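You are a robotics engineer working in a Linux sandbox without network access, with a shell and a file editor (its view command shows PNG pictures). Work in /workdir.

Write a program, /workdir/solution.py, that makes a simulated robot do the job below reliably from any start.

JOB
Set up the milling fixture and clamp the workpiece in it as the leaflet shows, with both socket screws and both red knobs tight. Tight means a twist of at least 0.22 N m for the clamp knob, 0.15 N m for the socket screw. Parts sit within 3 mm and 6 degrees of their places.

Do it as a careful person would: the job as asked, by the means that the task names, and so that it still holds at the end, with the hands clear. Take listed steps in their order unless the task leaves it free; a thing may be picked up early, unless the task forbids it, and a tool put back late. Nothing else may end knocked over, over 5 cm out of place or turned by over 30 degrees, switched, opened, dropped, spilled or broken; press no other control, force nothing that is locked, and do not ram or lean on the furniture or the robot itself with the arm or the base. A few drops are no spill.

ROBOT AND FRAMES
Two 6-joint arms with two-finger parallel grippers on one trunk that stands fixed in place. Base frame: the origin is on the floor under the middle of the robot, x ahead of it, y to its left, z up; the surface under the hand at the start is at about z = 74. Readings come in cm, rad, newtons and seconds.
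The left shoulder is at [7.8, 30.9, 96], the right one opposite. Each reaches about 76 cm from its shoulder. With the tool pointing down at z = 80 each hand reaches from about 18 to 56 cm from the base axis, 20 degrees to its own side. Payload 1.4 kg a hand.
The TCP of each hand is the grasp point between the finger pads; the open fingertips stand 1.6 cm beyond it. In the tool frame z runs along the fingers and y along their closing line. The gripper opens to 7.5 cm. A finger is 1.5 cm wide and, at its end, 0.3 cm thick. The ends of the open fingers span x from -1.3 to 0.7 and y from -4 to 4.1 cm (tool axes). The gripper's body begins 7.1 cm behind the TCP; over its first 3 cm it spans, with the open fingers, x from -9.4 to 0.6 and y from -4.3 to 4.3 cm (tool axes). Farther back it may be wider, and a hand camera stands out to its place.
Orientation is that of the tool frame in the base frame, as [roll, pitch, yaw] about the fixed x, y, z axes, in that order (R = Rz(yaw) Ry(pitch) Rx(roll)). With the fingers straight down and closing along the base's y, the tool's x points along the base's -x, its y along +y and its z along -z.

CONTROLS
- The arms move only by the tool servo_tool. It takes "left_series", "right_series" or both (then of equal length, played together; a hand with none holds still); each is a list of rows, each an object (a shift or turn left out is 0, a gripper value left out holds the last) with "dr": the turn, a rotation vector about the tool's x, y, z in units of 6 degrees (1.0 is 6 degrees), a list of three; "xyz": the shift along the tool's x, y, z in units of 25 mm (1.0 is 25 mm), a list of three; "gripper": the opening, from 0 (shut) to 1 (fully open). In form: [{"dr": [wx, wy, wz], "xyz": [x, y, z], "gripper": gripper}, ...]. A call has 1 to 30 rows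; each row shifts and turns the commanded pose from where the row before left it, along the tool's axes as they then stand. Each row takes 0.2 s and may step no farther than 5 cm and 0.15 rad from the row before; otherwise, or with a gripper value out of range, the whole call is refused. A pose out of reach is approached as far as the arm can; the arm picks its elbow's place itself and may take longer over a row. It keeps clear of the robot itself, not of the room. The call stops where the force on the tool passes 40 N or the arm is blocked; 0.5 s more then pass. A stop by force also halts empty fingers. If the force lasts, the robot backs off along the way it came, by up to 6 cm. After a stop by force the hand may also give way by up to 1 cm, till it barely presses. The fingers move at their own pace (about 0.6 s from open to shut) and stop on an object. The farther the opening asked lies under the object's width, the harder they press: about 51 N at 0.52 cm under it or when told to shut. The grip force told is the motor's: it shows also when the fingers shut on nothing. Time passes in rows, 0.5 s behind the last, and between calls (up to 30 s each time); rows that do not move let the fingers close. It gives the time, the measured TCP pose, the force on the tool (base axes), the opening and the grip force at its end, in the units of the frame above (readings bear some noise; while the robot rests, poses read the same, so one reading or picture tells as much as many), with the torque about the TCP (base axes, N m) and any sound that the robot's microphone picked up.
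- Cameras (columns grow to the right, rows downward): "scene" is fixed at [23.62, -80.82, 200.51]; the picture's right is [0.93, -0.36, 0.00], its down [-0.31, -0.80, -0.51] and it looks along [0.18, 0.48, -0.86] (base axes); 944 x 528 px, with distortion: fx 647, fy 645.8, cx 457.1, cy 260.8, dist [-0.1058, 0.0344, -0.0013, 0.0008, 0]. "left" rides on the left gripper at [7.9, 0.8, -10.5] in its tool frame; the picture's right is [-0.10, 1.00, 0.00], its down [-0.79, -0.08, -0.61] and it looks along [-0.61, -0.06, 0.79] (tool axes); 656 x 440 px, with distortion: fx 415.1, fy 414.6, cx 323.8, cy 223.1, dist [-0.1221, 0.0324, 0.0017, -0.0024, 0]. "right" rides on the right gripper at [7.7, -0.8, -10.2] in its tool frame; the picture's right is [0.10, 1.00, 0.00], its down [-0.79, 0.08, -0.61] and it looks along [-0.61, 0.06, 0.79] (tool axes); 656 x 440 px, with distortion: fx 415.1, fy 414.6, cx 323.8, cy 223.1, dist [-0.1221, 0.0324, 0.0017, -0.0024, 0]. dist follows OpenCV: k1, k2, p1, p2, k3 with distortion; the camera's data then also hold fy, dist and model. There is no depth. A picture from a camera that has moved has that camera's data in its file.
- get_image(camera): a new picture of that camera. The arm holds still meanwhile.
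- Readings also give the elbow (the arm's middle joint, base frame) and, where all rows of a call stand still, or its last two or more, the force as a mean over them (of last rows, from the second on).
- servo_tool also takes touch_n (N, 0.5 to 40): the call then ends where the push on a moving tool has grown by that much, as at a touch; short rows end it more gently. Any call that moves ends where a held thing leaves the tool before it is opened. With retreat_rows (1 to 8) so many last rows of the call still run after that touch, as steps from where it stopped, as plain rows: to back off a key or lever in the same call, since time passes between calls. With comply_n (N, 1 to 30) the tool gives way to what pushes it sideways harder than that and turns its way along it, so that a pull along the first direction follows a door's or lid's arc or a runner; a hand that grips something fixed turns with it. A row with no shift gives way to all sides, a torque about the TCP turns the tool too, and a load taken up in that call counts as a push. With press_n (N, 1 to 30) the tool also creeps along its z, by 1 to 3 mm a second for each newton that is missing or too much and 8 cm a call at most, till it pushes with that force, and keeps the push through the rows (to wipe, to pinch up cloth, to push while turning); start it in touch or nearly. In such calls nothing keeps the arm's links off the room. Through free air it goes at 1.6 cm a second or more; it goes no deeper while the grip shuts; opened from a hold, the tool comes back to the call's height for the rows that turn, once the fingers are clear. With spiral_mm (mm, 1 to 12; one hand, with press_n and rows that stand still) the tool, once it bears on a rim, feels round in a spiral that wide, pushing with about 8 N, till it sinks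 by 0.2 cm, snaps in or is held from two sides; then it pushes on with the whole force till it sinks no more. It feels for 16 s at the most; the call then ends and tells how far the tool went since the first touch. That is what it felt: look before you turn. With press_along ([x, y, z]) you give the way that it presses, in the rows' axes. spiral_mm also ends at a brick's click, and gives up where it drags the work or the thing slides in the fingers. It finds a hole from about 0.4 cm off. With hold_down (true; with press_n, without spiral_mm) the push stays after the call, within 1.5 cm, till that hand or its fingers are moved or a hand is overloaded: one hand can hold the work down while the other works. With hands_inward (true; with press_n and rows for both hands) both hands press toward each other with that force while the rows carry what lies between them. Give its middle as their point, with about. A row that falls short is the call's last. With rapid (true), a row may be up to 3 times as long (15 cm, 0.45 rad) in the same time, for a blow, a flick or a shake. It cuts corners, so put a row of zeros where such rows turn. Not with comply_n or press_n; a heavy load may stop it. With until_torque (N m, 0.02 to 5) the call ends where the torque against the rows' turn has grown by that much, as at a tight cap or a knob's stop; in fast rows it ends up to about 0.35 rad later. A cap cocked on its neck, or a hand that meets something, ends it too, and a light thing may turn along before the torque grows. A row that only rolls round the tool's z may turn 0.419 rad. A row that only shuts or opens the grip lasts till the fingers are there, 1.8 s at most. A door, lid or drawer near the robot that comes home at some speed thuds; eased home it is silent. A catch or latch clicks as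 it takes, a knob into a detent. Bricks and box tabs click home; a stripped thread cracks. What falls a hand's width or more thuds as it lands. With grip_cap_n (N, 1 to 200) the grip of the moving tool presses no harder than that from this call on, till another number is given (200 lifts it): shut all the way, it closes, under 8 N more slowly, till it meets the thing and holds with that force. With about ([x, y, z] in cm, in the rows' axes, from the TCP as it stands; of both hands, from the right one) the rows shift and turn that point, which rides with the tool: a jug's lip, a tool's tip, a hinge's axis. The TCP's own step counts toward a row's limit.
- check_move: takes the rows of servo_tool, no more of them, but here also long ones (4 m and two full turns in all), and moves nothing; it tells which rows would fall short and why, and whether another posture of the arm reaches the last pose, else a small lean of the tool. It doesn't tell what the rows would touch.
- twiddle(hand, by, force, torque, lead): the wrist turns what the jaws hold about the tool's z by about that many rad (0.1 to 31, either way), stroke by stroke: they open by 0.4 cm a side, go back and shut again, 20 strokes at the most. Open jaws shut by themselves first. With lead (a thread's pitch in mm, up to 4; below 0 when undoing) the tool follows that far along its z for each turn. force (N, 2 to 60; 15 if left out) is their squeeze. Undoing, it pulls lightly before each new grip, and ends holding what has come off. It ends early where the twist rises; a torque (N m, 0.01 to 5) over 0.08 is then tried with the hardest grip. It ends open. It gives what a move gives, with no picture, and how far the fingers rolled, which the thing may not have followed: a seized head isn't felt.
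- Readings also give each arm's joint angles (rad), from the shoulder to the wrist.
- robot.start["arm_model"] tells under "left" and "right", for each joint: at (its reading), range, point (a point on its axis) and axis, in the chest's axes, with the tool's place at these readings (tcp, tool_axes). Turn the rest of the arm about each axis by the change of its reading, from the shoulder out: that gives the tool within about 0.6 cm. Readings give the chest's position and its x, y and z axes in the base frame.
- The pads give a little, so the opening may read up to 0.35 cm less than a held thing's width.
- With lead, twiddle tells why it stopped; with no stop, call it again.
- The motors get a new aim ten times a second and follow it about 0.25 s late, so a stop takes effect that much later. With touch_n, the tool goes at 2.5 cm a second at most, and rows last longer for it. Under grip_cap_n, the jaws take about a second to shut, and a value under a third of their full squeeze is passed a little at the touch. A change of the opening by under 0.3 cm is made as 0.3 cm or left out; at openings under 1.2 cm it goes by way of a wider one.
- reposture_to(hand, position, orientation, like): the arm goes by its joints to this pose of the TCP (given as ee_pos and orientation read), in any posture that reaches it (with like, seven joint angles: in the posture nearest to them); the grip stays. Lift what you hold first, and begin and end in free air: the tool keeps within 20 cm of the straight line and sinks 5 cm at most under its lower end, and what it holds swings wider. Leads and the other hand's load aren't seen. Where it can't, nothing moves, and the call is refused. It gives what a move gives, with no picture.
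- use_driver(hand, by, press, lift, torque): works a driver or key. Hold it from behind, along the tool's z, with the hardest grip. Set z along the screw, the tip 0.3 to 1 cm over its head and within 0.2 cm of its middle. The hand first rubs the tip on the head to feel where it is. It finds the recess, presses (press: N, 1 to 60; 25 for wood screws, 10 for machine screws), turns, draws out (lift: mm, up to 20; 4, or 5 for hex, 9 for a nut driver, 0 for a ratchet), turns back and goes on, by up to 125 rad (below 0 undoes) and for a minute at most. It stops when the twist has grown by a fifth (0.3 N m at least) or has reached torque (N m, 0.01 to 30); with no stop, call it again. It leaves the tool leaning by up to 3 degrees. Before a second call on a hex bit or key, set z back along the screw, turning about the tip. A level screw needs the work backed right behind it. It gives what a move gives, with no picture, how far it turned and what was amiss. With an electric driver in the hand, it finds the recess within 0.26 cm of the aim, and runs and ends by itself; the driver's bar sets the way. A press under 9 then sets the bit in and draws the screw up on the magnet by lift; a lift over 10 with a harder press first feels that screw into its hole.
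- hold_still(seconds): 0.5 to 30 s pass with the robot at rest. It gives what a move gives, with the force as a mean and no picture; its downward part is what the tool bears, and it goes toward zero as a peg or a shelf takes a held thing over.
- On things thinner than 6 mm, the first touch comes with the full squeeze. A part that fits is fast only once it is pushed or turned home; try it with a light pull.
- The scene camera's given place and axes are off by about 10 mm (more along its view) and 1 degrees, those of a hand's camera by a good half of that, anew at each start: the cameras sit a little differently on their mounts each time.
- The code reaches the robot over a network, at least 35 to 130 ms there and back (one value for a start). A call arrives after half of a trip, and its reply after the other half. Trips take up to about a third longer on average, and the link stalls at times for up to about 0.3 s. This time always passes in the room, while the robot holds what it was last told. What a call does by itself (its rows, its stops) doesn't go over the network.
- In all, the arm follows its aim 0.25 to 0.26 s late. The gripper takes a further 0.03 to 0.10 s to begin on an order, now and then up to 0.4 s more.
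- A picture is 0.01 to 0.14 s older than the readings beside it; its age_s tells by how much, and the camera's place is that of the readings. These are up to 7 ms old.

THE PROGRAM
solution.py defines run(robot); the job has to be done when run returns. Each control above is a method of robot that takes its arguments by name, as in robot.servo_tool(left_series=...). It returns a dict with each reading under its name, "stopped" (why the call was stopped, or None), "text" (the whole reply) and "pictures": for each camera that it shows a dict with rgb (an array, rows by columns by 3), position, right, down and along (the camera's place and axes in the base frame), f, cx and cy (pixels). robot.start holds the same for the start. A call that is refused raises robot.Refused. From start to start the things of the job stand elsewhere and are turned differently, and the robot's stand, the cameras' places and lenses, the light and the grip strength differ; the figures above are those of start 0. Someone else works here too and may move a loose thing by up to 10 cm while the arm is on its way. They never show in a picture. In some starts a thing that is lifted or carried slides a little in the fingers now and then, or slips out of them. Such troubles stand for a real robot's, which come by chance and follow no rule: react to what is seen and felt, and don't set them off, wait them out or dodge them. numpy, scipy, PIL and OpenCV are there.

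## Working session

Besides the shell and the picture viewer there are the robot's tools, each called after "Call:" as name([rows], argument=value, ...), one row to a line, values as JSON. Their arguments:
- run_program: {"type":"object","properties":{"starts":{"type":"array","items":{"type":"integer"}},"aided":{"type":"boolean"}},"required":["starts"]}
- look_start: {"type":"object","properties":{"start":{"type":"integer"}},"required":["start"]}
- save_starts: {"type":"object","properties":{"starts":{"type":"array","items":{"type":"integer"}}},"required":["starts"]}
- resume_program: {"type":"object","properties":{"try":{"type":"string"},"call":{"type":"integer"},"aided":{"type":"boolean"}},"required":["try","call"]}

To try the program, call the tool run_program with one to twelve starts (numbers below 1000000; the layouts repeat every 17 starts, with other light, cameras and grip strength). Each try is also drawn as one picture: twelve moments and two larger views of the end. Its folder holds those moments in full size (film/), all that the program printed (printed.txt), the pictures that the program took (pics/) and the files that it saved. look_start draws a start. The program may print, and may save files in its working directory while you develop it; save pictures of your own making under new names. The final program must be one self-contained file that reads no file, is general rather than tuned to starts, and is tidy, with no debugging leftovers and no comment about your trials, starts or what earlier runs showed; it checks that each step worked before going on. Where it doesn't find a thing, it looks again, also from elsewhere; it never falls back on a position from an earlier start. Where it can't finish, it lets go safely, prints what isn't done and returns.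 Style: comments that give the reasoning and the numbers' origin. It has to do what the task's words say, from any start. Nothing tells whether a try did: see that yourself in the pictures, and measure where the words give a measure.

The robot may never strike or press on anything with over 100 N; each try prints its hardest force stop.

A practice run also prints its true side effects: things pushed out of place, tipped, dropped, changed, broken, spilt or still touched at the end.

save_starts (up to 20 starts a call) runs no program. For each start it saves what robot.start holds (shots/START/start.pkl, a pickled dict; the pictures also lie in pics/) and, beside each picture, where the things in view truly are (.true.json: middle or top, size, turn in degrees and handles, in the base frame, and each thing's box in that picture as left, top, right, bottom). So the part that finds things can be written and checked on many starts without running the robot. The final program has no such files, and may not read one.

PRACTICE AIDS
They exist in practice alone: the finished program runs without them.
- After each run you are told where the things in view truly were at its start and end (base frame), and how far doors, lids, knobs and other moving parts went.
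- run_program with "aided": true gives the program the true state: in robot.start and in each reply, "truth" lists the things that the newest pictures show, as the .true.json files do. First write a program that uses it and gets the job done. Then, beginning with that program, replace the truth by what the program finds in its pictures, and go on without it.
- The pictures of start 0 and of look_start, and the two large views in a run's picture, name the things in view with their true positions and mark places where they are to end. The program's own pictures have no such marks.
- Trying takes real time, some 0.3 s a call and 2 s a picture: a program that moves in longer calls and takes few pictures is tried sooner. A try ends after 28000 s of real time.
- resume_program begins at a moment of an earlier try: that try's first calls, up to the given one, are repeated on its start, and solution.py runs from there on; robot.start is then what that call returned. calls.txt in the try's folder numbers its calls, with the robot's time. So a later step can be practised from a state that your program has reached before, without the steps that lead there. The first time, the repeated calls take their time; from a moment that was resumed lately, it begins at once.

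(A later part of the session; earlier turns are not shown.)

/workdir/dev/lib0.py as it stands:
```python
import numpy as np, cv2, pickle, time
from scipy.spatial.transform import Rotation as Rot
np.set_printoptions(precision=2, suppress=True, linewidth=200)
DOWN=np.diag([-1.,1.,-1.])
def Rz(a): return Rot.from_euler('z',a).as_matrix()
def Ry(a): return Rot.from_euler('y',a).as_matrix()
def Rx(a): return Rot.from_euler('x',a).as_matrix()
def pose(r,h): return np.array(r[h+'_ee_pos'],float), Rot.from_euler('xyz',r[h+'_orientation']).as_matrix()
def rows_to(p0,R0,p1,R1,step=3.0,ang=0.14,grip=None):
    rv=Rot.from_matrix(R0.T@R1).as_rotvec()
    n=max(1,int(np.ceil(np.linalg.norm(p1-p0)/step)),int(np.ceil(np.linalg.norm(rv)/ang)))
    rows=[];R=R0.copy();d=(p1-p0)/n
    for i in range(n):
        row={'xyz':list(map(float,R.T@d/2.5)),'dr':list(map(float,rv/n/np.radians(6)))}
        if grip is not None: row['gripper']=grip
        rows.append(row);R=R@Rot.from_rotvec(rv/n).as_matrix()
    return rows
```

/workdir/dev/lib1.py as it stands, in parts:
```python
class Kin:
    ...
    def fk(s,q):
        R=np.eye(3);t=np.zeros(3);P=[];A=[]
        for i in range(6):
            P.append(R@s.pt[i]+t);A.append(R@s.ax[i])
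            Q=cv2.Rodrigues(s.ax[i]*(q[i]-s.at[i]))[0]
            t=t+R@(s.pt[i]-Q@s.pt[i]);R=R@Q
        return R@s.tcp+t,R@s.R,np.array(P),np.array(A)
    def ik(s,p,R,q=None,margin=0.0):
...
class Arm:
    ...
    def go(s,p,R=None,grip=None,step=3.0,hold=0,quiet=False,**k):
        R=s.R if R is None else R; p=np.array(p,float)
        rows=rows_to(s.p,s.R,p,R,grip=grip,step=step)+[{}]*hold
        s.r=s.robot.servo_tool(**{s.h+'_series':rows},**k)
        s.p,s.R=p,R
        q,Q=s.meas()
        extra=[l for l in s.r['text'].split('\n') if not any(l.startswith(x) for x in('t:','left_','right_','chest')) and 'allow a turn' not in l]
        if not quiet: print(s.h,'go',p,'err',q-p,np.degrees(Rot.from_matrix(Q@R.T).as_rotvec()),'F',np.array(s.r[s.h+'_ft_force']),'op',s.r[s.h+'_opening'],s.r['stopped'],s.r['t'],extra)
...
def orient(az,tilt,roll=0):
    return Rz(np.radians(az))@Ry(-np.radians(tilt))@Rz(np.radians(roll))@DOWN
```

Call:
run_program(starts=[0], aided=true)

```text
start 0: the program ran to its end; ended at 15 s after 18 calls; force stops 0; side effects: none; picture: runs/003_start0/film.png
truly, at the start (base frame, cm): rest button middle [56.0, 19.0, 75.2], turned -86.0 degrees; rest button middle [43.6, 13.3, 75.2], turned -178.0 degrees; shoulder pin middle [61.1, 23.4, 75.9], turned 106.0 degrees; shoulder pin middle [54.6, 13.0, 75.9], turned 173.0 degrees; heel post middle [32.3, 36.0, 76.1], turned 127.0 degrees; heel post middle [37.0, 10.3, 76.1], turned -26.0 degrees; tooling ball middle [62.5, 30.4, 76.1], turned -54.0 degrees; aluminum workpiece middle [62.9, 9.9, 74.9], turned -131.0 degrees; strap clamp middle [31.6, -9.9, 74.6], turned 115.0 degrees; thick washer middle [56.5, -53.5, 74.4], turned 152.0 degrees; strap clamp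 middle [34.8, -43.7, 74.6], turned 113.0 degrees; thick washer middle [65.0, -24.8, 74.4], turned -133.0 degrees; setting block middle [46.4, -30.0, 74.8], turned 67.0 degrees; clamp knob middle [36.5, -22.0, 75.2], turned 49.0 degrees; clamp knob middle [44.1, -41.9, 75.2], turned -138.0 degrees; socket screw middle [37.9, -29.4, 74.5], turned -153.0 degrees
truly, at the end (base frame, cm): rest button middle [56.0, 19.0, 75.2], turned -86.0 degrees; rest button middle [43.6, 13.3, 75.2], turned -178.0 degrees; shoulder pin middle [61.1, 23.4, 75.9], turned 106.0 degrees; shoulder pin middle [54.6, 13.0, 75.9], turned 173.0 degrees; heel post middle [32.3, 36.0, 76.1], turned 127.0 degrees; heel post middle [37.0, 10.3, 76.1], turned -26.0 degrees; tooling ball middle [62.5, 30.4, 76.1], turned -54.0 degrees; aluminum workpiece middle [62.9, 9.9, 74.9], turned -131.0 degrees; strap clamp middle [31.6, -9.9, 74.6], turned 115.0 degrees; thick washer middle [56.5, -53.5, 74.4], turned 152.0 degrees; strap clamp middle [34.8, -43.7, 74.6], turned 113.0 degrees; thick washer middle [65.0, -24.8, 74.4], turned -133.0 degrees; setting block middle [46.4, -30.0, 74.8], turned 67.0 degrees; clamp knob middle [36.5, -22.0, 75.2], turned 49.0 degrees; clamp knob middle [44.1, -41.9, 75.2], turned -138.0 degrees; socket screw middle [37.9, -29.4, 74.5], turned -153.0 degrees
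  , 0.9 , 0.9 , 1.63, 0.18]), np.float64(0.001146108828290678))
right go [52. -3. 84.] err [-0.24 -4.41  0.24] [0.59 0.04 0.98] F [-0.3  0.6  0.4] op 7.5 None 13.6 []
(array([0.43, 0.85, 1.15, 0.98, 1.64, 0.43]), np.float64(5.792912482264621e-05))
right go [ 48. -10.  84.] err [ 0.15 -3.97 -2.55] [0.48 0.1  2.01] F [3.5 1.  0. ] op 7.5 None 14.8 []
[{'name': 'rest button', 'centre': [56.0, 19.0, 75.2], 'size': [1.6, 1.6, 2.4], 'yaw': -86.0, 'tilt': 0, 'foot_top_z': [74.0, 76.4]}, {'name': 'rest button', 'centre': [43.6, 13.3, 75.2], 'size': [1.6, 1.6, 2.4], 'yaw': -178.0, 'tilt': 0, 'foot_top_z': [74.0, 76.4]}, {'name': 'shoulder pin', 'centre': [61.1, 23.4, 75.9], 'size': [1.6, 1.6, 3.9], 'yaw': 106.0, 'tilt': 0, 'foot_top_z': [74.0, 77.9]}, {'name': 'shoulder pin', 'centre': [54.6, 13.0, 75.9], 'size': [1.6, 1.6, 3.9], 'yaw': 173.0, 'tilt': 0, 'foot_top_z': [74.0, 77.9]}, {'name': 'heel post', 'centre': [32.3, 36.0, 76.1], 'size': [1.6, 1.6, 4.2], 'yaw': 127.0, 'tilt': 0, 'foot_top_z': [74.0, 78.2]}, {'name': 'heel post', 'centre': [37.0, 10.3, 76.1], 'size': [1.6, 1.6, 4.2], 'yaw': -26.0, 'tilt': 0, 'foot_top_z': [74.0, 78.2]}, {'name': 'tooling ball', 'centre': [62.5, 30.4, 76.1], 'size': [1.6, 1.6, 4.2], 'yaw': -54.0, 'tilt': 0, 'foot_top_z': [74.0, 78.2]}, {'name': 'aluminum workpiece', 'centre': [62.9, 9.9, 74.9], 'size': [11.2, 5.6, 1.8], 'yaw': -131.0, 'tilt': 0, 'foot_top_z': [74.0, 75.8]}, {'name': 'strap clamp', 'centre': [31.6, -9.9, 74.6], 'size': [7.6, 2.4, 1.2], 'yaw': 115.0, 'tilt': 0, 'foot_top_z': [74.0, 75.2]}, {'name': 'thick washer', 'centre': [56.5, -53.5, 74.4], 'size': [2.2, 2.2, 0.8], 'yaw': 152.0, 'tilt': 0, 'foot_top_z': [74.0, 74.8]}, {'name': 'strap clamp', 'centre': [34.8, -43.7, 74.6], 'size': [7.6, 2.4, 1.2], 'yaw': 113.0, 'tilt': 0, 'foot_top_z':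 [74.0, 75.2]}, {'name': 'thick washer', 'centre': [65.0, -24.8, 74.4], 'size': [2.2, 2.2, 0.8], 'yaw': -133.0, 'tilt': 0, 'foot_top_z': [74.0, 74.8]}, {'name': 'setting block', 'centre': [46.4, -30.0, 74.8], 'size': [6.0, 2.4, 1.6], 'yaw': 67.0, 'tilt': 0, 'foot_top_z': [74.0, 75.6]}, {'name': 'clamp knob', 'centre': [36.5, -22.0, 75.2], 'size': [3.6, 3.6, 2.4], 'yaw': 49.0, 'tilt': 0, 'foot_top_z': [74.0, 76.4]}, {'name': 'clamp knob', 'centre': [44.1, -41.9, 75.2], 'size': [3.6, 3.6, 2.4], 'yaw': -138.0, 'tilt': 0, 'foot_top_z': [74.0, 76.4]}, {'name': 'socket screw', 'centre': [37.9, -29.4, 74.5], 'size': [1.3, 1.3, 3.0], 'yaw': -153.0, 'tilt': 81, 'foot_top_z': [73.5, 75.5]}]
```

```bash
cd /workdir; cut -c1-330 runs/003_start0/printed.txt | sed -n 2,20p; python3 -c "
import cv2,numpy as np,glob
fs=sorted(glob.glob('runs/003_start0/pics/*right.png'))[1:]
ims=[cv2.imread(f)[::-1,::-1] for f in fs]
cv2.imwrite('v/a.png',np.vstack([np.hstack(ims[:3]),np.hstack(ims[3:6]),np.hstack(ims[5:8])]))"
```

```text
right go [ 50. -15.  98.] err [-1.47 -0.49 -0.16] [-0.42  2.35 -1.23] F [-1.9 -1.3 -0.8] op 7.5 None 2.0 []
(array([ 0.24,  0.99,  1.02,  0.17,  1.55, -0.01]), np.float64(0.003009471762931745))
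right go [ 70. -14.  88.] err [-1.24 -0.24 -0.33] [-0.45  2.37 -1.  ] F [-4.5 -1.4 -0.4] op 7.5 None 4.1 []
(array([ 0.23,  1.13,  0.52,  0.54,  1.55, -0.02]), np.float64(0.007606424956864081))
right go [ 72. -14.  94.] err [0.79 0.2  2.65] [ 1.3  -4.34 -0.83] F [-3.6 -0.7 -0.1] op 7.5 None 5.3 []
(array([0.39, 1.37, 0.14, 0.67, 1.67, 0.07]), np.float64(0.5814277516886388))
right go [71. -5. 92.] err [ 0.18 -1.74  1.56] [ 0.59 -1.68  1.59] F [-2.2 -0.2  0.7] op 7.5 None 6.8 ['right hand out of reach, approached as far as the arm can: row 4 (row 4: the arm is stretched; short by 2.4 cm and 0.0 rad)']
(array([0.41, 1.24, 0.67, 0.29, 1.69, 0.09]), np.float64(0.0046915315224614965))
right go [70. -4. 85.] err [-0.4  -2.67  0.1 ] [-0.58  1.38  0.93] F [1.9 0.1 0.2] op 7.5 None 8.0 []
(array([0.5 , 1.46, 0.03, 0.69, 1.76, 0.14]), np.float64(2.551812709568072))
right go [70.  2. 90.] err [ 0.36 -3.74  0.65] [ 1.16 -2.71  1.51] F [-0.1  0.1  0.8] op 7.5 None 9.2 ['right hand out of reach, approached as far as the arm can: row 3 (row 3: the arm is stretched; short by 2.5 cm and 0.0 rad)']
right go [ 55. -10.  95.] err [ 0.53 -4.14 -3.24] [-0.61 -0.15 -1.17] F [ 1.3 -0.4 -0.3] op 7.5 None 11.2 []
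(array([0.52, 0.95, 0.82, 1.11, 1.61, 0.16]), np.float64(0.00863734423016913))
right go [50. -5. 88.] err [-0.94 -4.46 -2.85] [-0.65  3.11  1.  ] F [ 3.6  2.5 -0.3] op 7.5 None 12.5 []
(array([0.54, 1.  , 0.9 , 0.9 , 1.63, 0.18]), np.float64(0.001146108828290678))
right go [52. -3. 84.] err [-0.24 -4.41  0.24] [0.59 0.04 0.98] F [-0.3  0.6  0.4] op 7.5 None 13.6 []
(array([0.43, 0.85, 1.15, 0.98, 1.64, 0.43]), np.float64(5.792912482264621e-05))
right go [ 48. -10.  84.] err [ 0.15 -3.97 -2.55] [0.48 0.1  2.01] F [3.5 1.  0. ] op 7.5 None 14.8 []
[{'name': 'rest button', 'centre': [56.0, 19.0, 75.2], 'size': [1.6, 1.6, 2.4], 'yaw': -86.0, 'tilt': 0, 'foot_top_z': [74.0, 76.4]}, {'name': 'rest button', 'centre': [43.6, 13.3, 75.2], 'size': [1.6, 1.6, 2.4], 'yaw': -178.0, 'tilt': 0, 'foot_top_z': [74.0, 76.4]}, {'name': 'shoulder pin', 'centre': [61.1, 23.4, 75.9], 'size':
```

View /workdir/v/a.png

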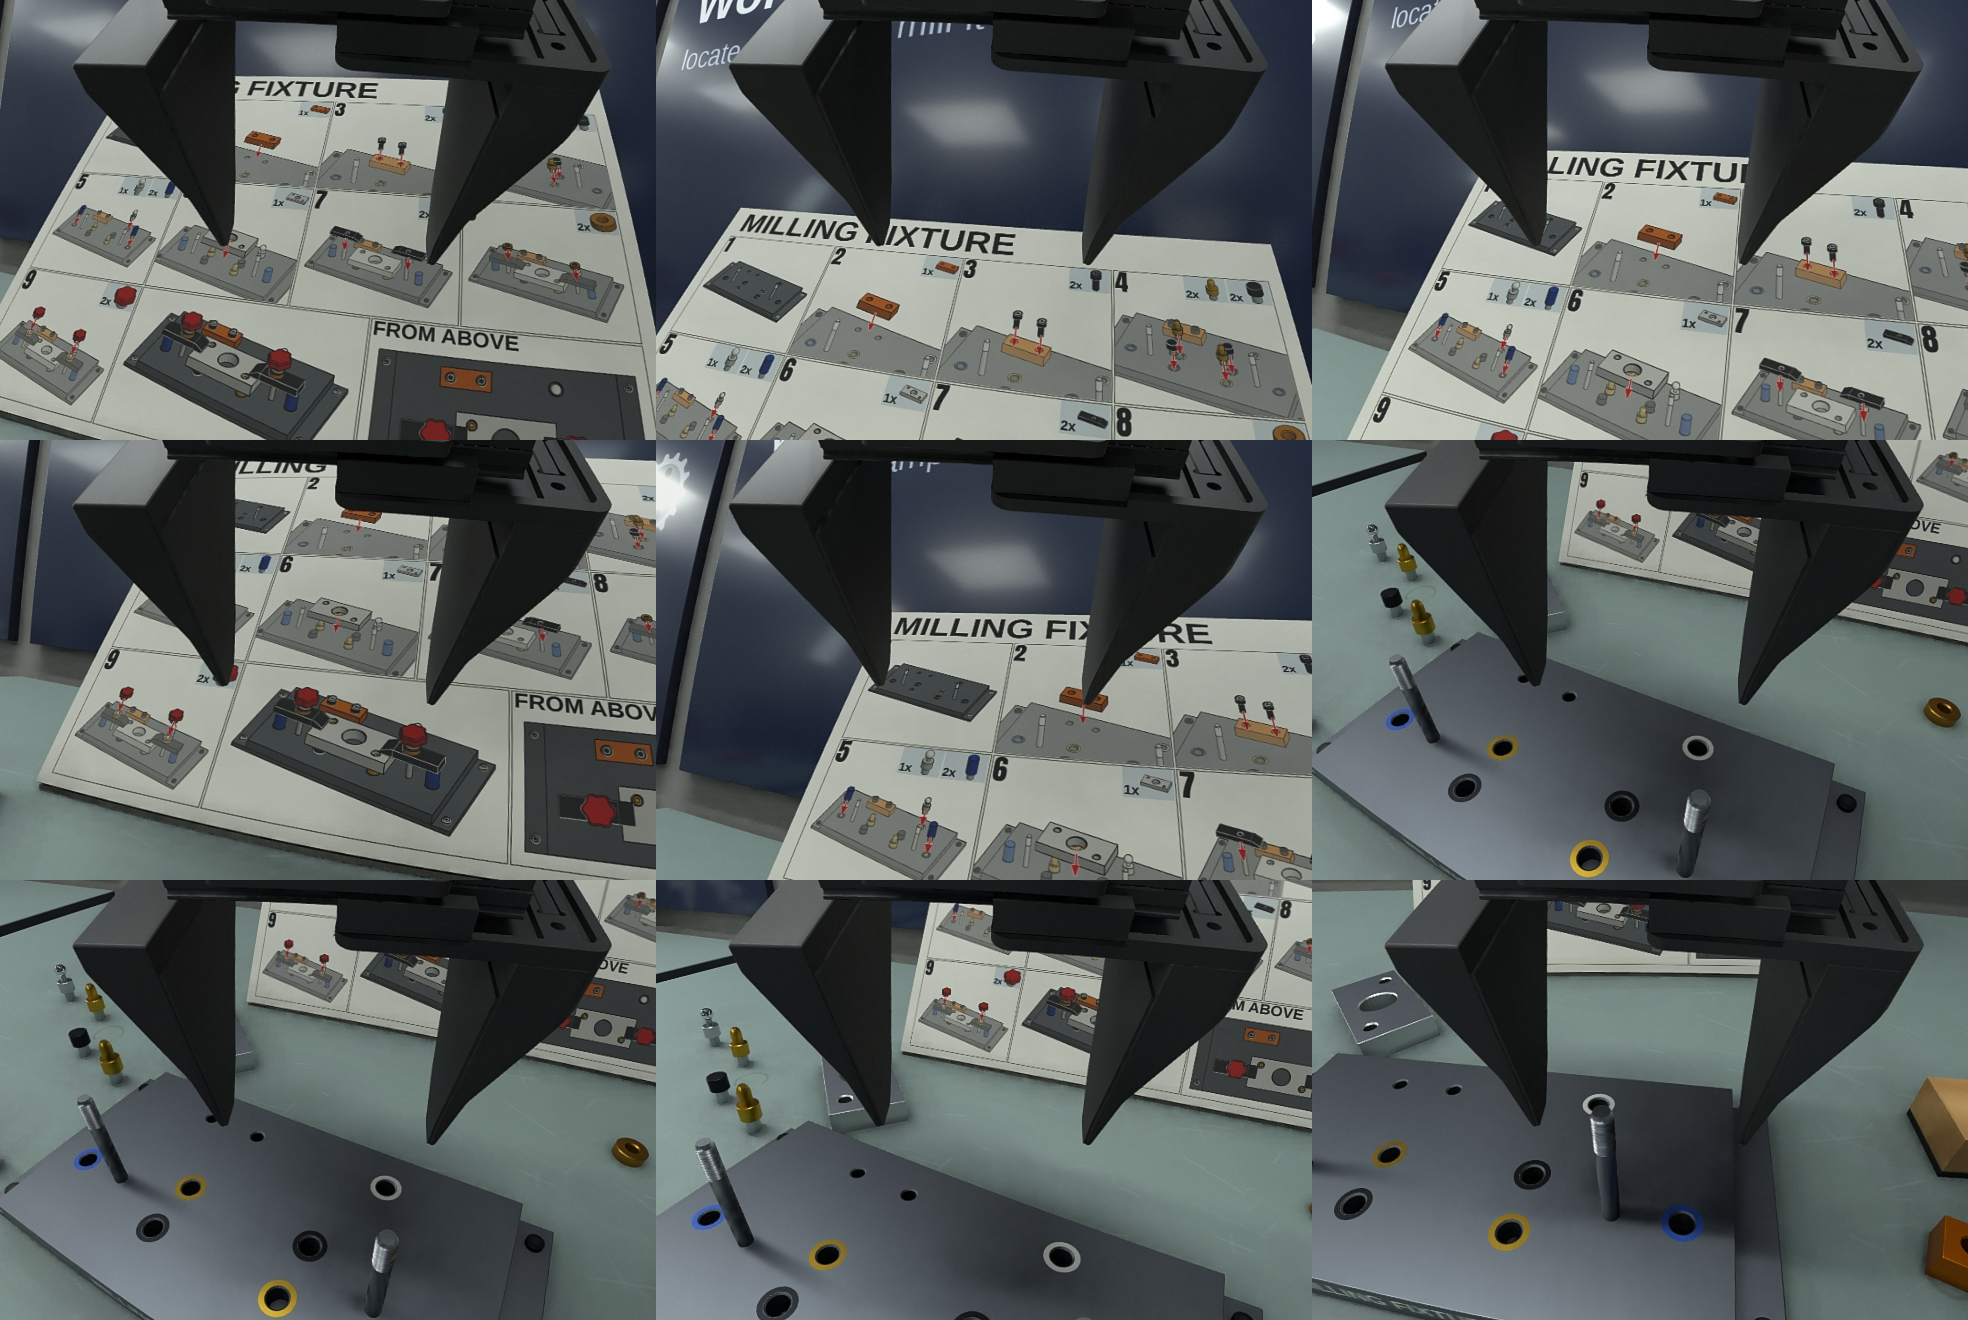

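```bash
cd /workdir; python3 -c "
import cv2,numpy as np,glob
fs=sorted(glob.glob('runs/003_start0/pics/*right.png'))[1:]
ims=[cv2.imread(f)[::-1,::-1] for f in fs]
def c(im,x,y,w,h,s): return cv2.resize(im[y:y+h,x:x+w],None,fx=s,fy=s,interpolation=cv2.INTER_CUBIC)
a=np.hstack([c(ims[3],220,230,290,180,3),c(ims[0],366,260,290,180,3)])
b=np.hstack([c(ims[2],366,260,290,180,3),c(ims[1],366,240,290,180,3)])
o=np.vstack([a,b]).astype(float); o=255*(o/255)**0.7
cv2.imwrite('v/a.png',o)"
```

```text
[ WARN:0@0.178] global loadsave.cpp:1063 imwrite_ Unsupported depth image for selected encoder is fallbacked to CV_8U.
```

View /workdir/v/a.png

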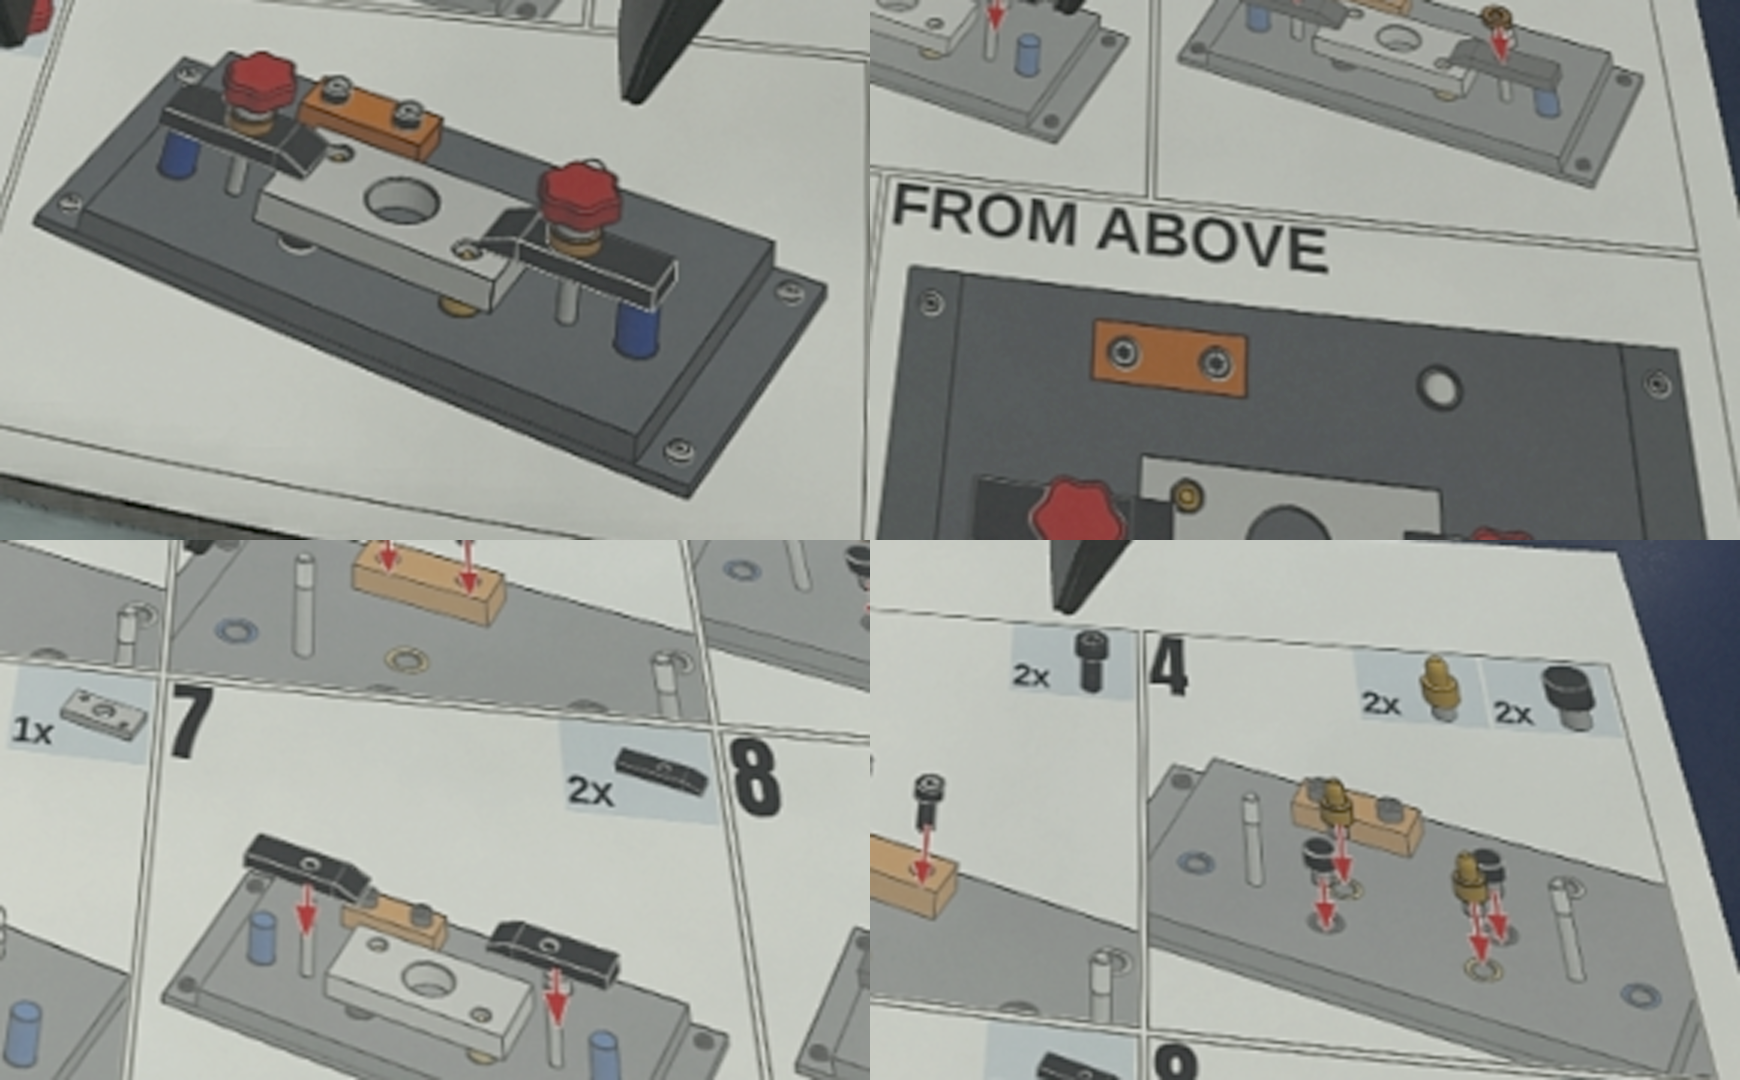

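View /workdir/runs/003_start0/film.png

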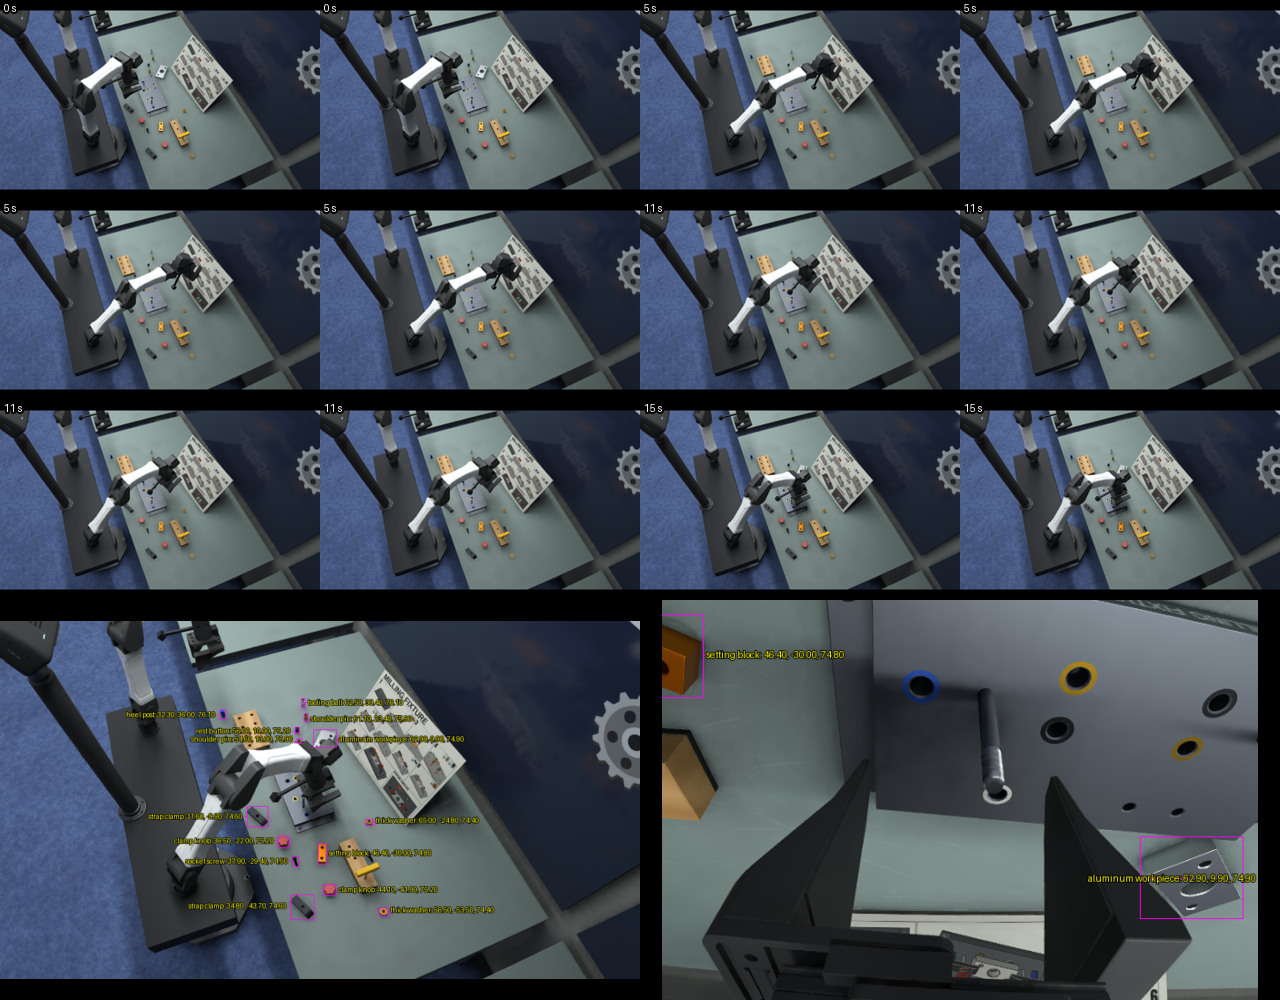

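```bash
cd /workdir; cat > dev/u.py <<'EOF'
import numpy as np, cv2, json, pickle, glob
from scipy.spatial.transform import Rotation as Rot
from scipy.optimize import least_squares
np.set_printoptions(precision=2, suppress=True, linewidth=200)
def load(f):
    j=json.load(open(f[:-4]+'.json')); j['rgb']=cv2.imread(f)[:,:,::-1].copy(); return j
def KD(p): return np.array([[p['f'],0,p['cx']],[0,p['fy'],p['cy']],[0,0,1.]]),np.array(p['dist'],float)
def campose(p): return np.array(p['position'],float),Rot.from_matrix(np.array([p['right'],p['down'],p['along']]).T).as_matrix()
def proj(p,X,c=None,R=None):
    if c is None: c,R=campose(p)
    Y=(np.asarray(X,float).reshape(-1,3)-c)@R
    x=Y[:,0]/Y[:,2];y=Y[:,1]/Y[:,2];k1,k2,p1,p2,k3=p['dist'];r=x*x+y*y;g=1+k1*r+k2*r*r
    return np.c_[(x*g+2*p1*x*y+p2*(r+2*x*x))*p['f']+p['cx'],(y*g+p1*(r+2*y*y)+2*p2*x*y)*p['fy']+p['cy']]
def things(s,cam=None):
    T={}
    for f in glob.glob(f'shots/{s}/pics/000_{cam or "*"}.true.json'):
        for t in json.load(open(f))['things']: T[(t['name'],tuple(t['centre']))]=t
    return list(T.values())
def fixcam(s,cam='scene'):
    p=load(f'shots/{s}/pics/000_{cam}.png'); c,R=campose(p)
    T=[t for t in things(s,cam) if 'box' in t]
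    X=np.array([t['centre'] for t in T]);U=np.array([[(t['box'][0]+t['box'][2])/2,(t['box'][1]+t['box'][3])/2] for t in T])
    f=lambda v:np.r_[(proj(p,X,c+v[:3],Rot.from_rotvec(v[3:]).as_matrix()@R)-U).ravel(),v[:3]*.5,v[3:]*30]
    v=least_squares(f,np.zeros(6),loss='soft_l1').x
    return p,c+v[:3],Rot.from_rotvec(v[3:]).as_matrix()@R,v
def rect(p,c,R,z,x0,x1,y0,y1,k):
    xs=np.arange(x1,x0,-1/k);ys=np.arange(y1,y0,-1/k);Y,X=np.meshgrid(ys,xs)
    U=proj(p,np.c_[X.ravel(),Y.ravel(),np.full(X.size,z)],c,R).reshape(X.shape+(2,)).astype(np.float32)
    return cv2.remap(p['rgb'],U[...,0],U[...,1],cv2.INTER_CUBIC)
def grid(ims,n):
    ims=list(ims)
    while len(ims)%n: ims.append(ims[0]*0)
    return np.vstack([np.hstack(ims[i:i+n]) for i in range(0,len(ims),n)])
def save(f,im): cv2.imwrite(f,np.clip(im,0,255).astype(np.uint8)[:,:,::-1])
EOF
python3 -c "
import sys; sys.path.insert(0,'dev')
from u import *
ims=[]
for s in range(17):
    p,c,R,v=fixcam(s); 
    im=rect(p,c,R,76,30,75,-35,20,7)
    im=(255*(im/255.)**.7).astype(np.uint8)
    for x in range(40,75,10): cv2.line(im,(0,(75-x)*7),(999,(75-x)*7),(255,0,0) if x==50 else (0,200,200),1)
    for y in range(-30,20,10): cv2.line(im,((20-y)*7,0),((20-y)*7,999),(255,0,0) if y==0 else (0,200,200),1)
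    cv2.putText(im,str(s),(5,25),0,.9,(255,255,0),2); ims.append(im)
save('v/a.png',grid(ims,5))
"
```

```text
(no output)
```

View /workdir/v/a.png

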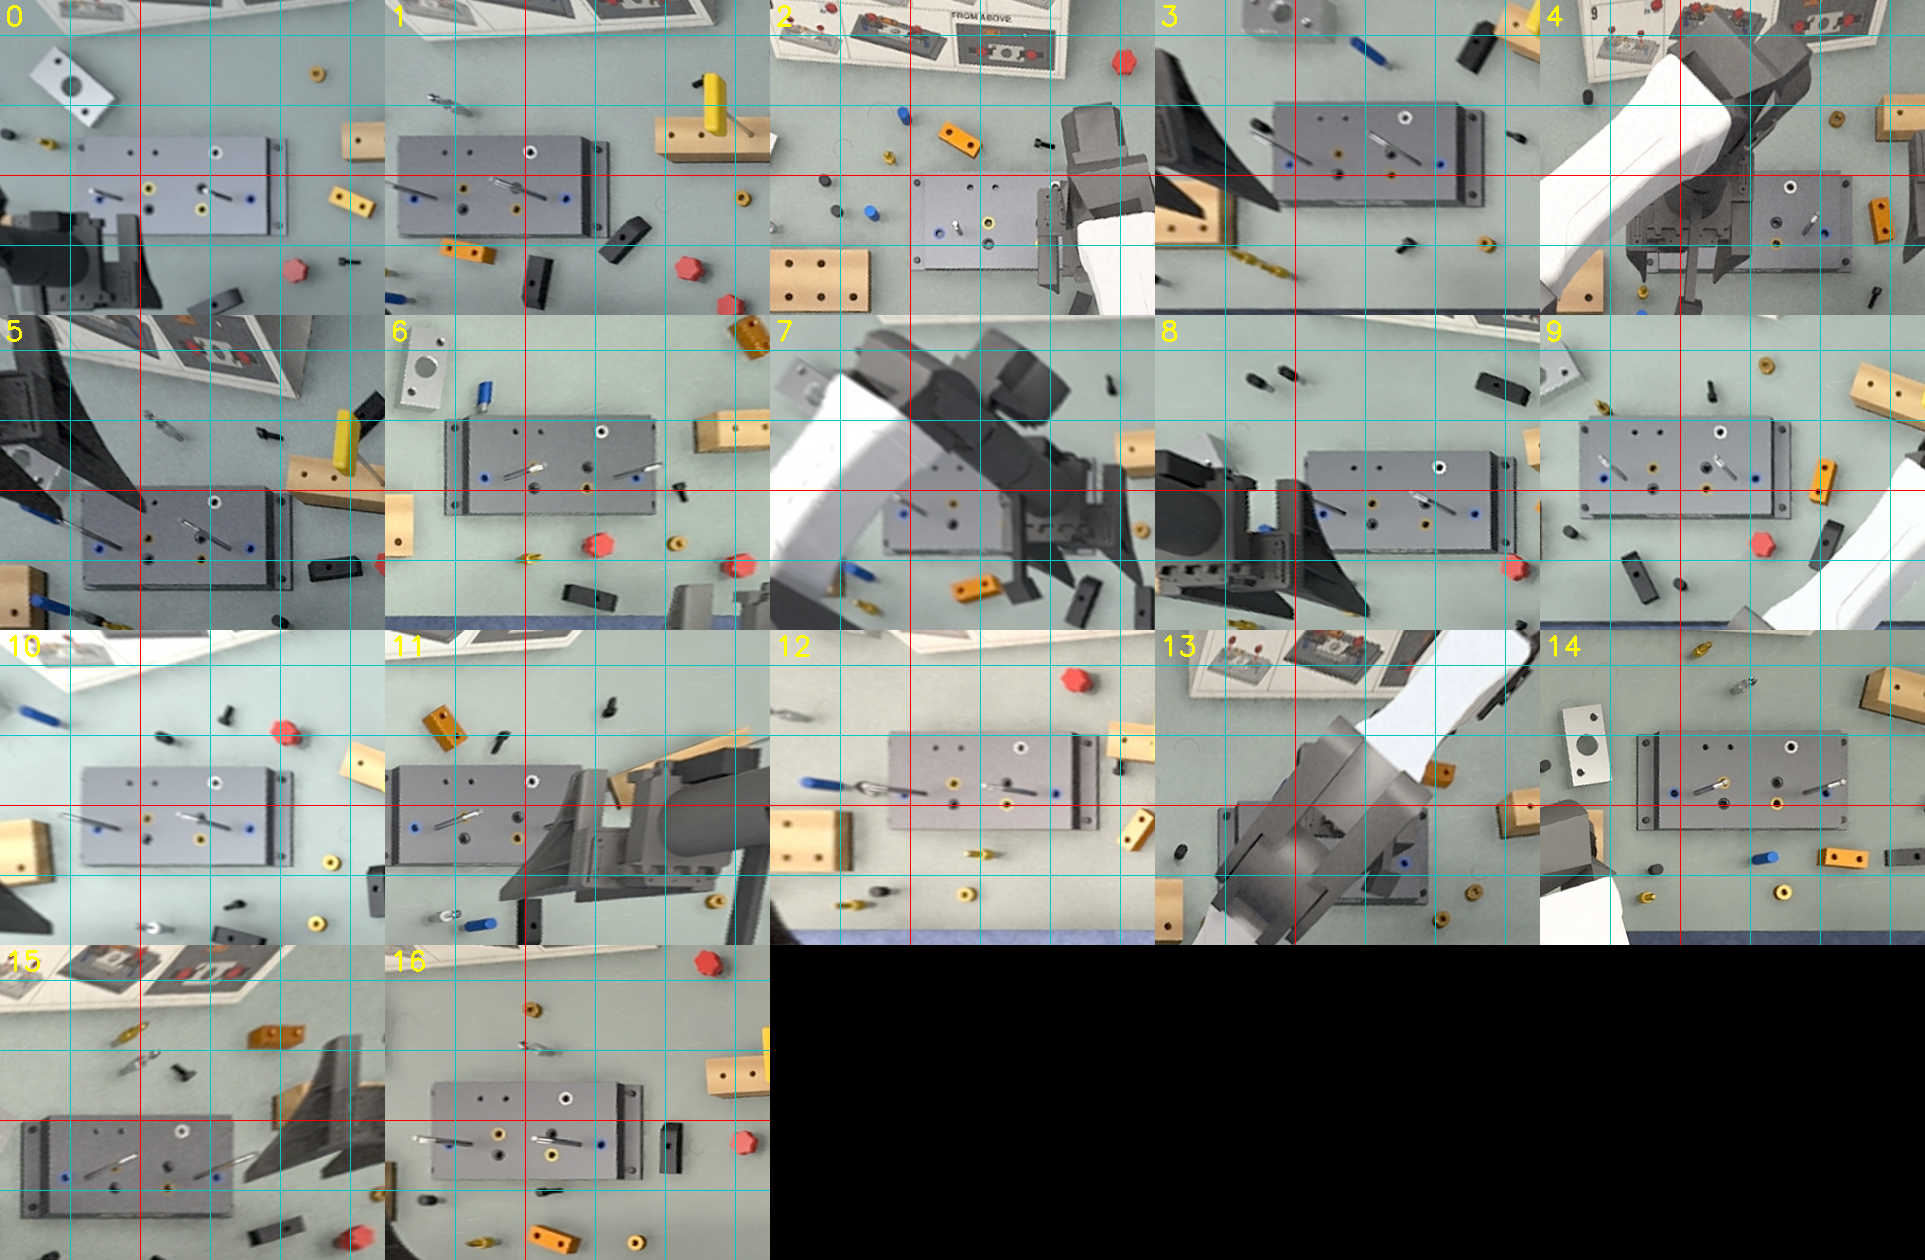

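```bash
cd /workdir; cat dev/lib0.py dev/lib1.py > solution.py; cat >> solution.py <<'EOF'
def run(robot):
    log=[]
    t0=time.time()
    for h,sg in (('right',-1),('left',1)):
        a=Arm(robot,h)
        def rec(tag,qc): log.append(dict(h=h,tag=tag,qc=qc,p=a.p,R=a.R,r={k:v for k,v in a.r.items() if k!='pictures'}))
        a.go([35,sg*25,96],orient(0,15),hold=2)
        for p,R in (([50,sg*12,88],orient(-sg*20,30)),([35,sg*30,90],orient(0,10,30))):
            a.go(p,R,hold=2)
            q0,e=a.kin.ik(a.p,a.R,a.q()); rec('base',q0)
            for j in range(6):
                st=[.006,.006,.006,.015,.015,.015][j]
                for k in [1,2,3,4,5,6,5,4,3,2,1,0,-1,-2,-3,-4,-5,-6,-5,-4,-3,-2,-1,0]:
                    q=q0.copy();q[j]+=k*st
                    pp,RR,_,_=a.kin.fk(q); a.go(pp,RR,quiet=True); rec(j,q)
        a.go([30,sg*35,98],orient(0,10))
    pickle.dump((robot.start['arm_model'],robot.start['chest position'],log),open('log.pkl','wb'))
    print(time.time()-t0)
EOF
```

```text
(no output)
```

Call:
run_program(starts=[0,1])

```text
start 0: the program ran to its end; ended at 456 s after 584 calls; force stops 0; side effects: none; picture: runs/004_start0/film.png
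truly, at the start (base frame, cm): rest button middle [56.0, 19.0, 75.2], turned -86.0 degrees; rest button middle [43.6, 13.3, 75.2], turned -178.0 degrees; shoulder pin middle [61.1, 23.4, 75.9], turned 106.0 degrees; shoulder pin middle [54.6, 13.0, 75.9], turned 173.0 degrees; heel post middle [32.3, 36.0, 76.1], turned 127.0 degrees; heel post middle [37.0, 10.3, 76.1], turned -26.0 degrees; tooling ball middle [62.5, 30.4, 76.1], turned -54.0 degrees; aluminum workpiece middle [62.9, 9.9, 74.9], turned -131.0 degrees; strap clamp middle [31.6, -9.9, 74.6], turned 115.0 degrees; thick washer middle [56.5, -53.5, 74.4], turned 152.0 degrees; strap clamp middle [34.8, -43.7, 74.6], turned 113.0 degrees; thick washer middle [65.0, -24.8, 74.4], turned -133.0 degrees; setting block middle [46.4, -30.0, 74.8], turned 67.0 degrees; clamp knob middle [36.5, -22.0, 75.2], turned 49.0 degrees; clamp knob middle [44.1, -41.9, 75.2], turned -138.0 degrees; socket screw middle [37.9, -29.4, 74.5], turned -153.0 degrees
truly, at the end (base frame, cm): rest button middle [56.0, 19.0, 75.2], turned -86.0 degrees; rest button middle [43.6, 13.3, 75.2], turned -178.0 degrees; shoulder pin middle [61.1, 23.4, 75.9], turned 106.0 degrees; shoulder pin middle [54.6, 13.0, 75.9], turned 173.0 degrees; heel post middle [32.3, 36.0, 76.1], turned 127.0 degrees; heel post middle [37.0, 10.3, 76.1], turned -26.0 degrees; tooling ball middle [62.5, 30.4, 76.1], turned -54.0 degrees; aluminum workpiece middle [62.9, 9.9, 74.9], turned -131.0 degrees; strap clamp middle [31.6, -9.9, 74.6], turned 115.0 degrees; thick washer middle [56.5, -53.5, 74.4], turned 152.0 degrees; strap clamp middle [34.8, -43.7, 74.6], turned 113.0 degrees; thick washer middle [65.0, -24.8, 74.4], turned -133.0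 degrees; setting block middle [46.4, -30.0, 74.8], turned 67.0 degrees; clamp knob middle [36.5, -22.0, 75.2], turned 49.0 degrees; clamp knob middle [44.1, -41.9, 75.2], turned -138.0 degrees; socket screw middle [37.9, -29.4, 74.5], turned -153.0 degrees
right go [ 35. -25.  96.] err [-0.21  0.23 -0.34] [ 0.37  1.71 -0.4 ] F [2.1 0.9 0.7] op 7.5 None 2.0 []
right go [ 50. -12.  88.] err [-0.96 -0.59  0.04] [-0.39  1.36 -1.07] F [-2.3 -0.8 -0.2] op 7.5 None 4.5 []
right go [ 35. -30.  90.] err [ 0.88  0.29 -0.32] [ 0.3  -0.82 -0.23] F [1.7 0.  0.4] op 7.5 None 118.1 []
right go [ 30. -35.  98.] err [ 0.28 -0.62 -0.83] [-1.56  0.06  1.54] F [0.  0.2 0. ] op 7.5 None 229.1 []
left go [35. 25. 96.] err [-0.24 -0.15 -0.2 ] [-0.58  1.31 -0.87] F [ 2.2 -0.5  0.5] op 7.5 None 231.5 []
left go [50. 12. 88.] err [-0.84  0.72  0.03] [0.41 1.23 1.1 ] F [-1.8  0.2 -0.2] op 7.5 None 234.0 []
left go [35. 30. 90.] err [ 0.68  0.38 -0.3 ] [ 0.92 -0.53 -0.7 ] F [ 1.9 -0.2  0.5] op 7.5 None 345.9 []
left go [30. 35. 98.] err [ 0.42 -0.01 -0.86] [0.2  0.09 2.53] F [ 0.  -0.2 -0.9] op 7.5 None 456.1 []
195.1789746284485

start 1: the program ran to its end; ended at 478 s after 584 calls; force stops 0; side effects: none; picture: runs/004_start1/film.png
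truly, at the start (base frame, cm): rest button middle [48.1, 43.6, 75.2], turned 163.0 degrees; rest button middle [50.8, 52.1, 75.2], turned -52.0 degrees; shoulder pin middle [59.6, 23.9, 75.9], turned -45.0 degrees; shoulder pin middle [36.4, 21.4, 75.9], turned -6.0 degrees; heel post middle [53.1, 33.4, 76.1], turned -62.0 degrees; heel post middle [32.5, 18.8, 76.1], turned 40.0 degrees; tooling ball middle [59.8, 10.3, 76.1], turned -5.0 degrees; aluminum workpiece middle [68.4, 36.7, 74.9], turned -128.0 degrees; strap clamp middle [35.1, 0.0, 74.6], turned -11.0 degrees; thick washer middle [47.4, -29.9, 74.4], turned -118.0 degrees; strap clamp middle [41.4, -13.0, 74.6], turned 136.0 degrees; thick washer middle [47.0, -36.1, 74.4], turned -166.0 degrees; setting block middle [39.5, 9.6, 74.8], turned -101.0 degrees; clamp knob middle [31.3, -29.1, 75.2], turned -1.0 degrees; clamp knob middle [36.8, -23.2, 75.2], turned 19.0 degrees; socket screw middle [68.0, -35.8, 74.5], turned -28.0 degrees
truly, at the end (base frame, cm): rest button middle [48.1, 43.6, 75.2], turned 163.0 degrees; shoulder pin middle [59.6, 23.9, 75.9], turned -45.0 degrees; shoulder pin middle [36.4, 21.4, 75.9], turned -6.0 degrees; heel post middle [32.5, 18.8, 76.1], turned 40.0 degrees; tooling ball middle [59.8, 10.3, 76.1], turned -5.0 degrees; strap clamp middle [35.1, 0.0, 74.6], turned -11.0 degrees; thick washer middle [47.4, -29.9, 74.4], turned -118.0 degrees; strap clamp middle [41.4, -13.0, 74.6], turned 136.0 degrees; thick washer middle [47.0, -36.1, 74.4], turned -166.0 degrees; setting block middle [39.5, 9.6, 74.8], turned -101.0 degrees; clamp knob middle [31.3, -29.1, 75.2], turned -1.0 degrees; clamp knob middle [36.8, -23.2, 75.2], turned 19.0 degrees; socket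 screw middle [68.0, -35.8, 74.5], turned -28.0 degrees; socket screw middle [64.2, -24.1, 74.5], turned 47.0 degrees; plug block middle [36.5, 36.6, 75.0], turned -107.0 degrees; yellow hex key middle [55.2, -32.9, 79.5], turned 0.0 degrees
right go [ 35. -25.  96.] err [-0.04  0.06 -0.25] [-0.36  1.31 -0.87] F [2.1 0.1 0.3] op 7.5 None 2.4 []
right go [ 50. -12.  88.] err [-0.72 -0.83  0.13] [-0.8   0.97 -1.53] F [-2.4 -2.2  0.6] op 7.5 None 5.0 []
right go [ 35. -30.  90.] err [ 0.73  0.24 -0.1 ] [ 0.39 -0.64 -0.61] F [ 1.4  0.4 -0.6] op 7.5 None 122.5 []
right go [ 30. -35.  98.] err [ 0.47 -0.56 -0.88] [-1.28  0.35  1.88] F [-0.2 -0.7 -1.8] op 7.5 None 239.4 []
left go [35. 25. 96.] err [-0.06 -0.36 -0.29] [-0.65  1.88  0.45] F [2.5 0.2 0.9] op 7.5 None 241.2 []
left go [50. 12. 88.] err [-0.84  0.7   0.03] [0.5  1.32 1.19] F [-1.5  0.9 -0.2] op 7.5 None 244.0 []
left go [35. 30. 90.] err [ 0.9   0.49 -0.19] [ 1.13 -0.67 -0.68] F [ 1.6  0.  -0.3] op 7.5 None 361.6 []
left go [30. 35. 98.] err [ 0.43 -0.04 -0.93] [-0.09  0.2   2.37] F [ 0.6 -0.3 -1.4] op 7.5 None 477.8 []
206.85656762123108
```

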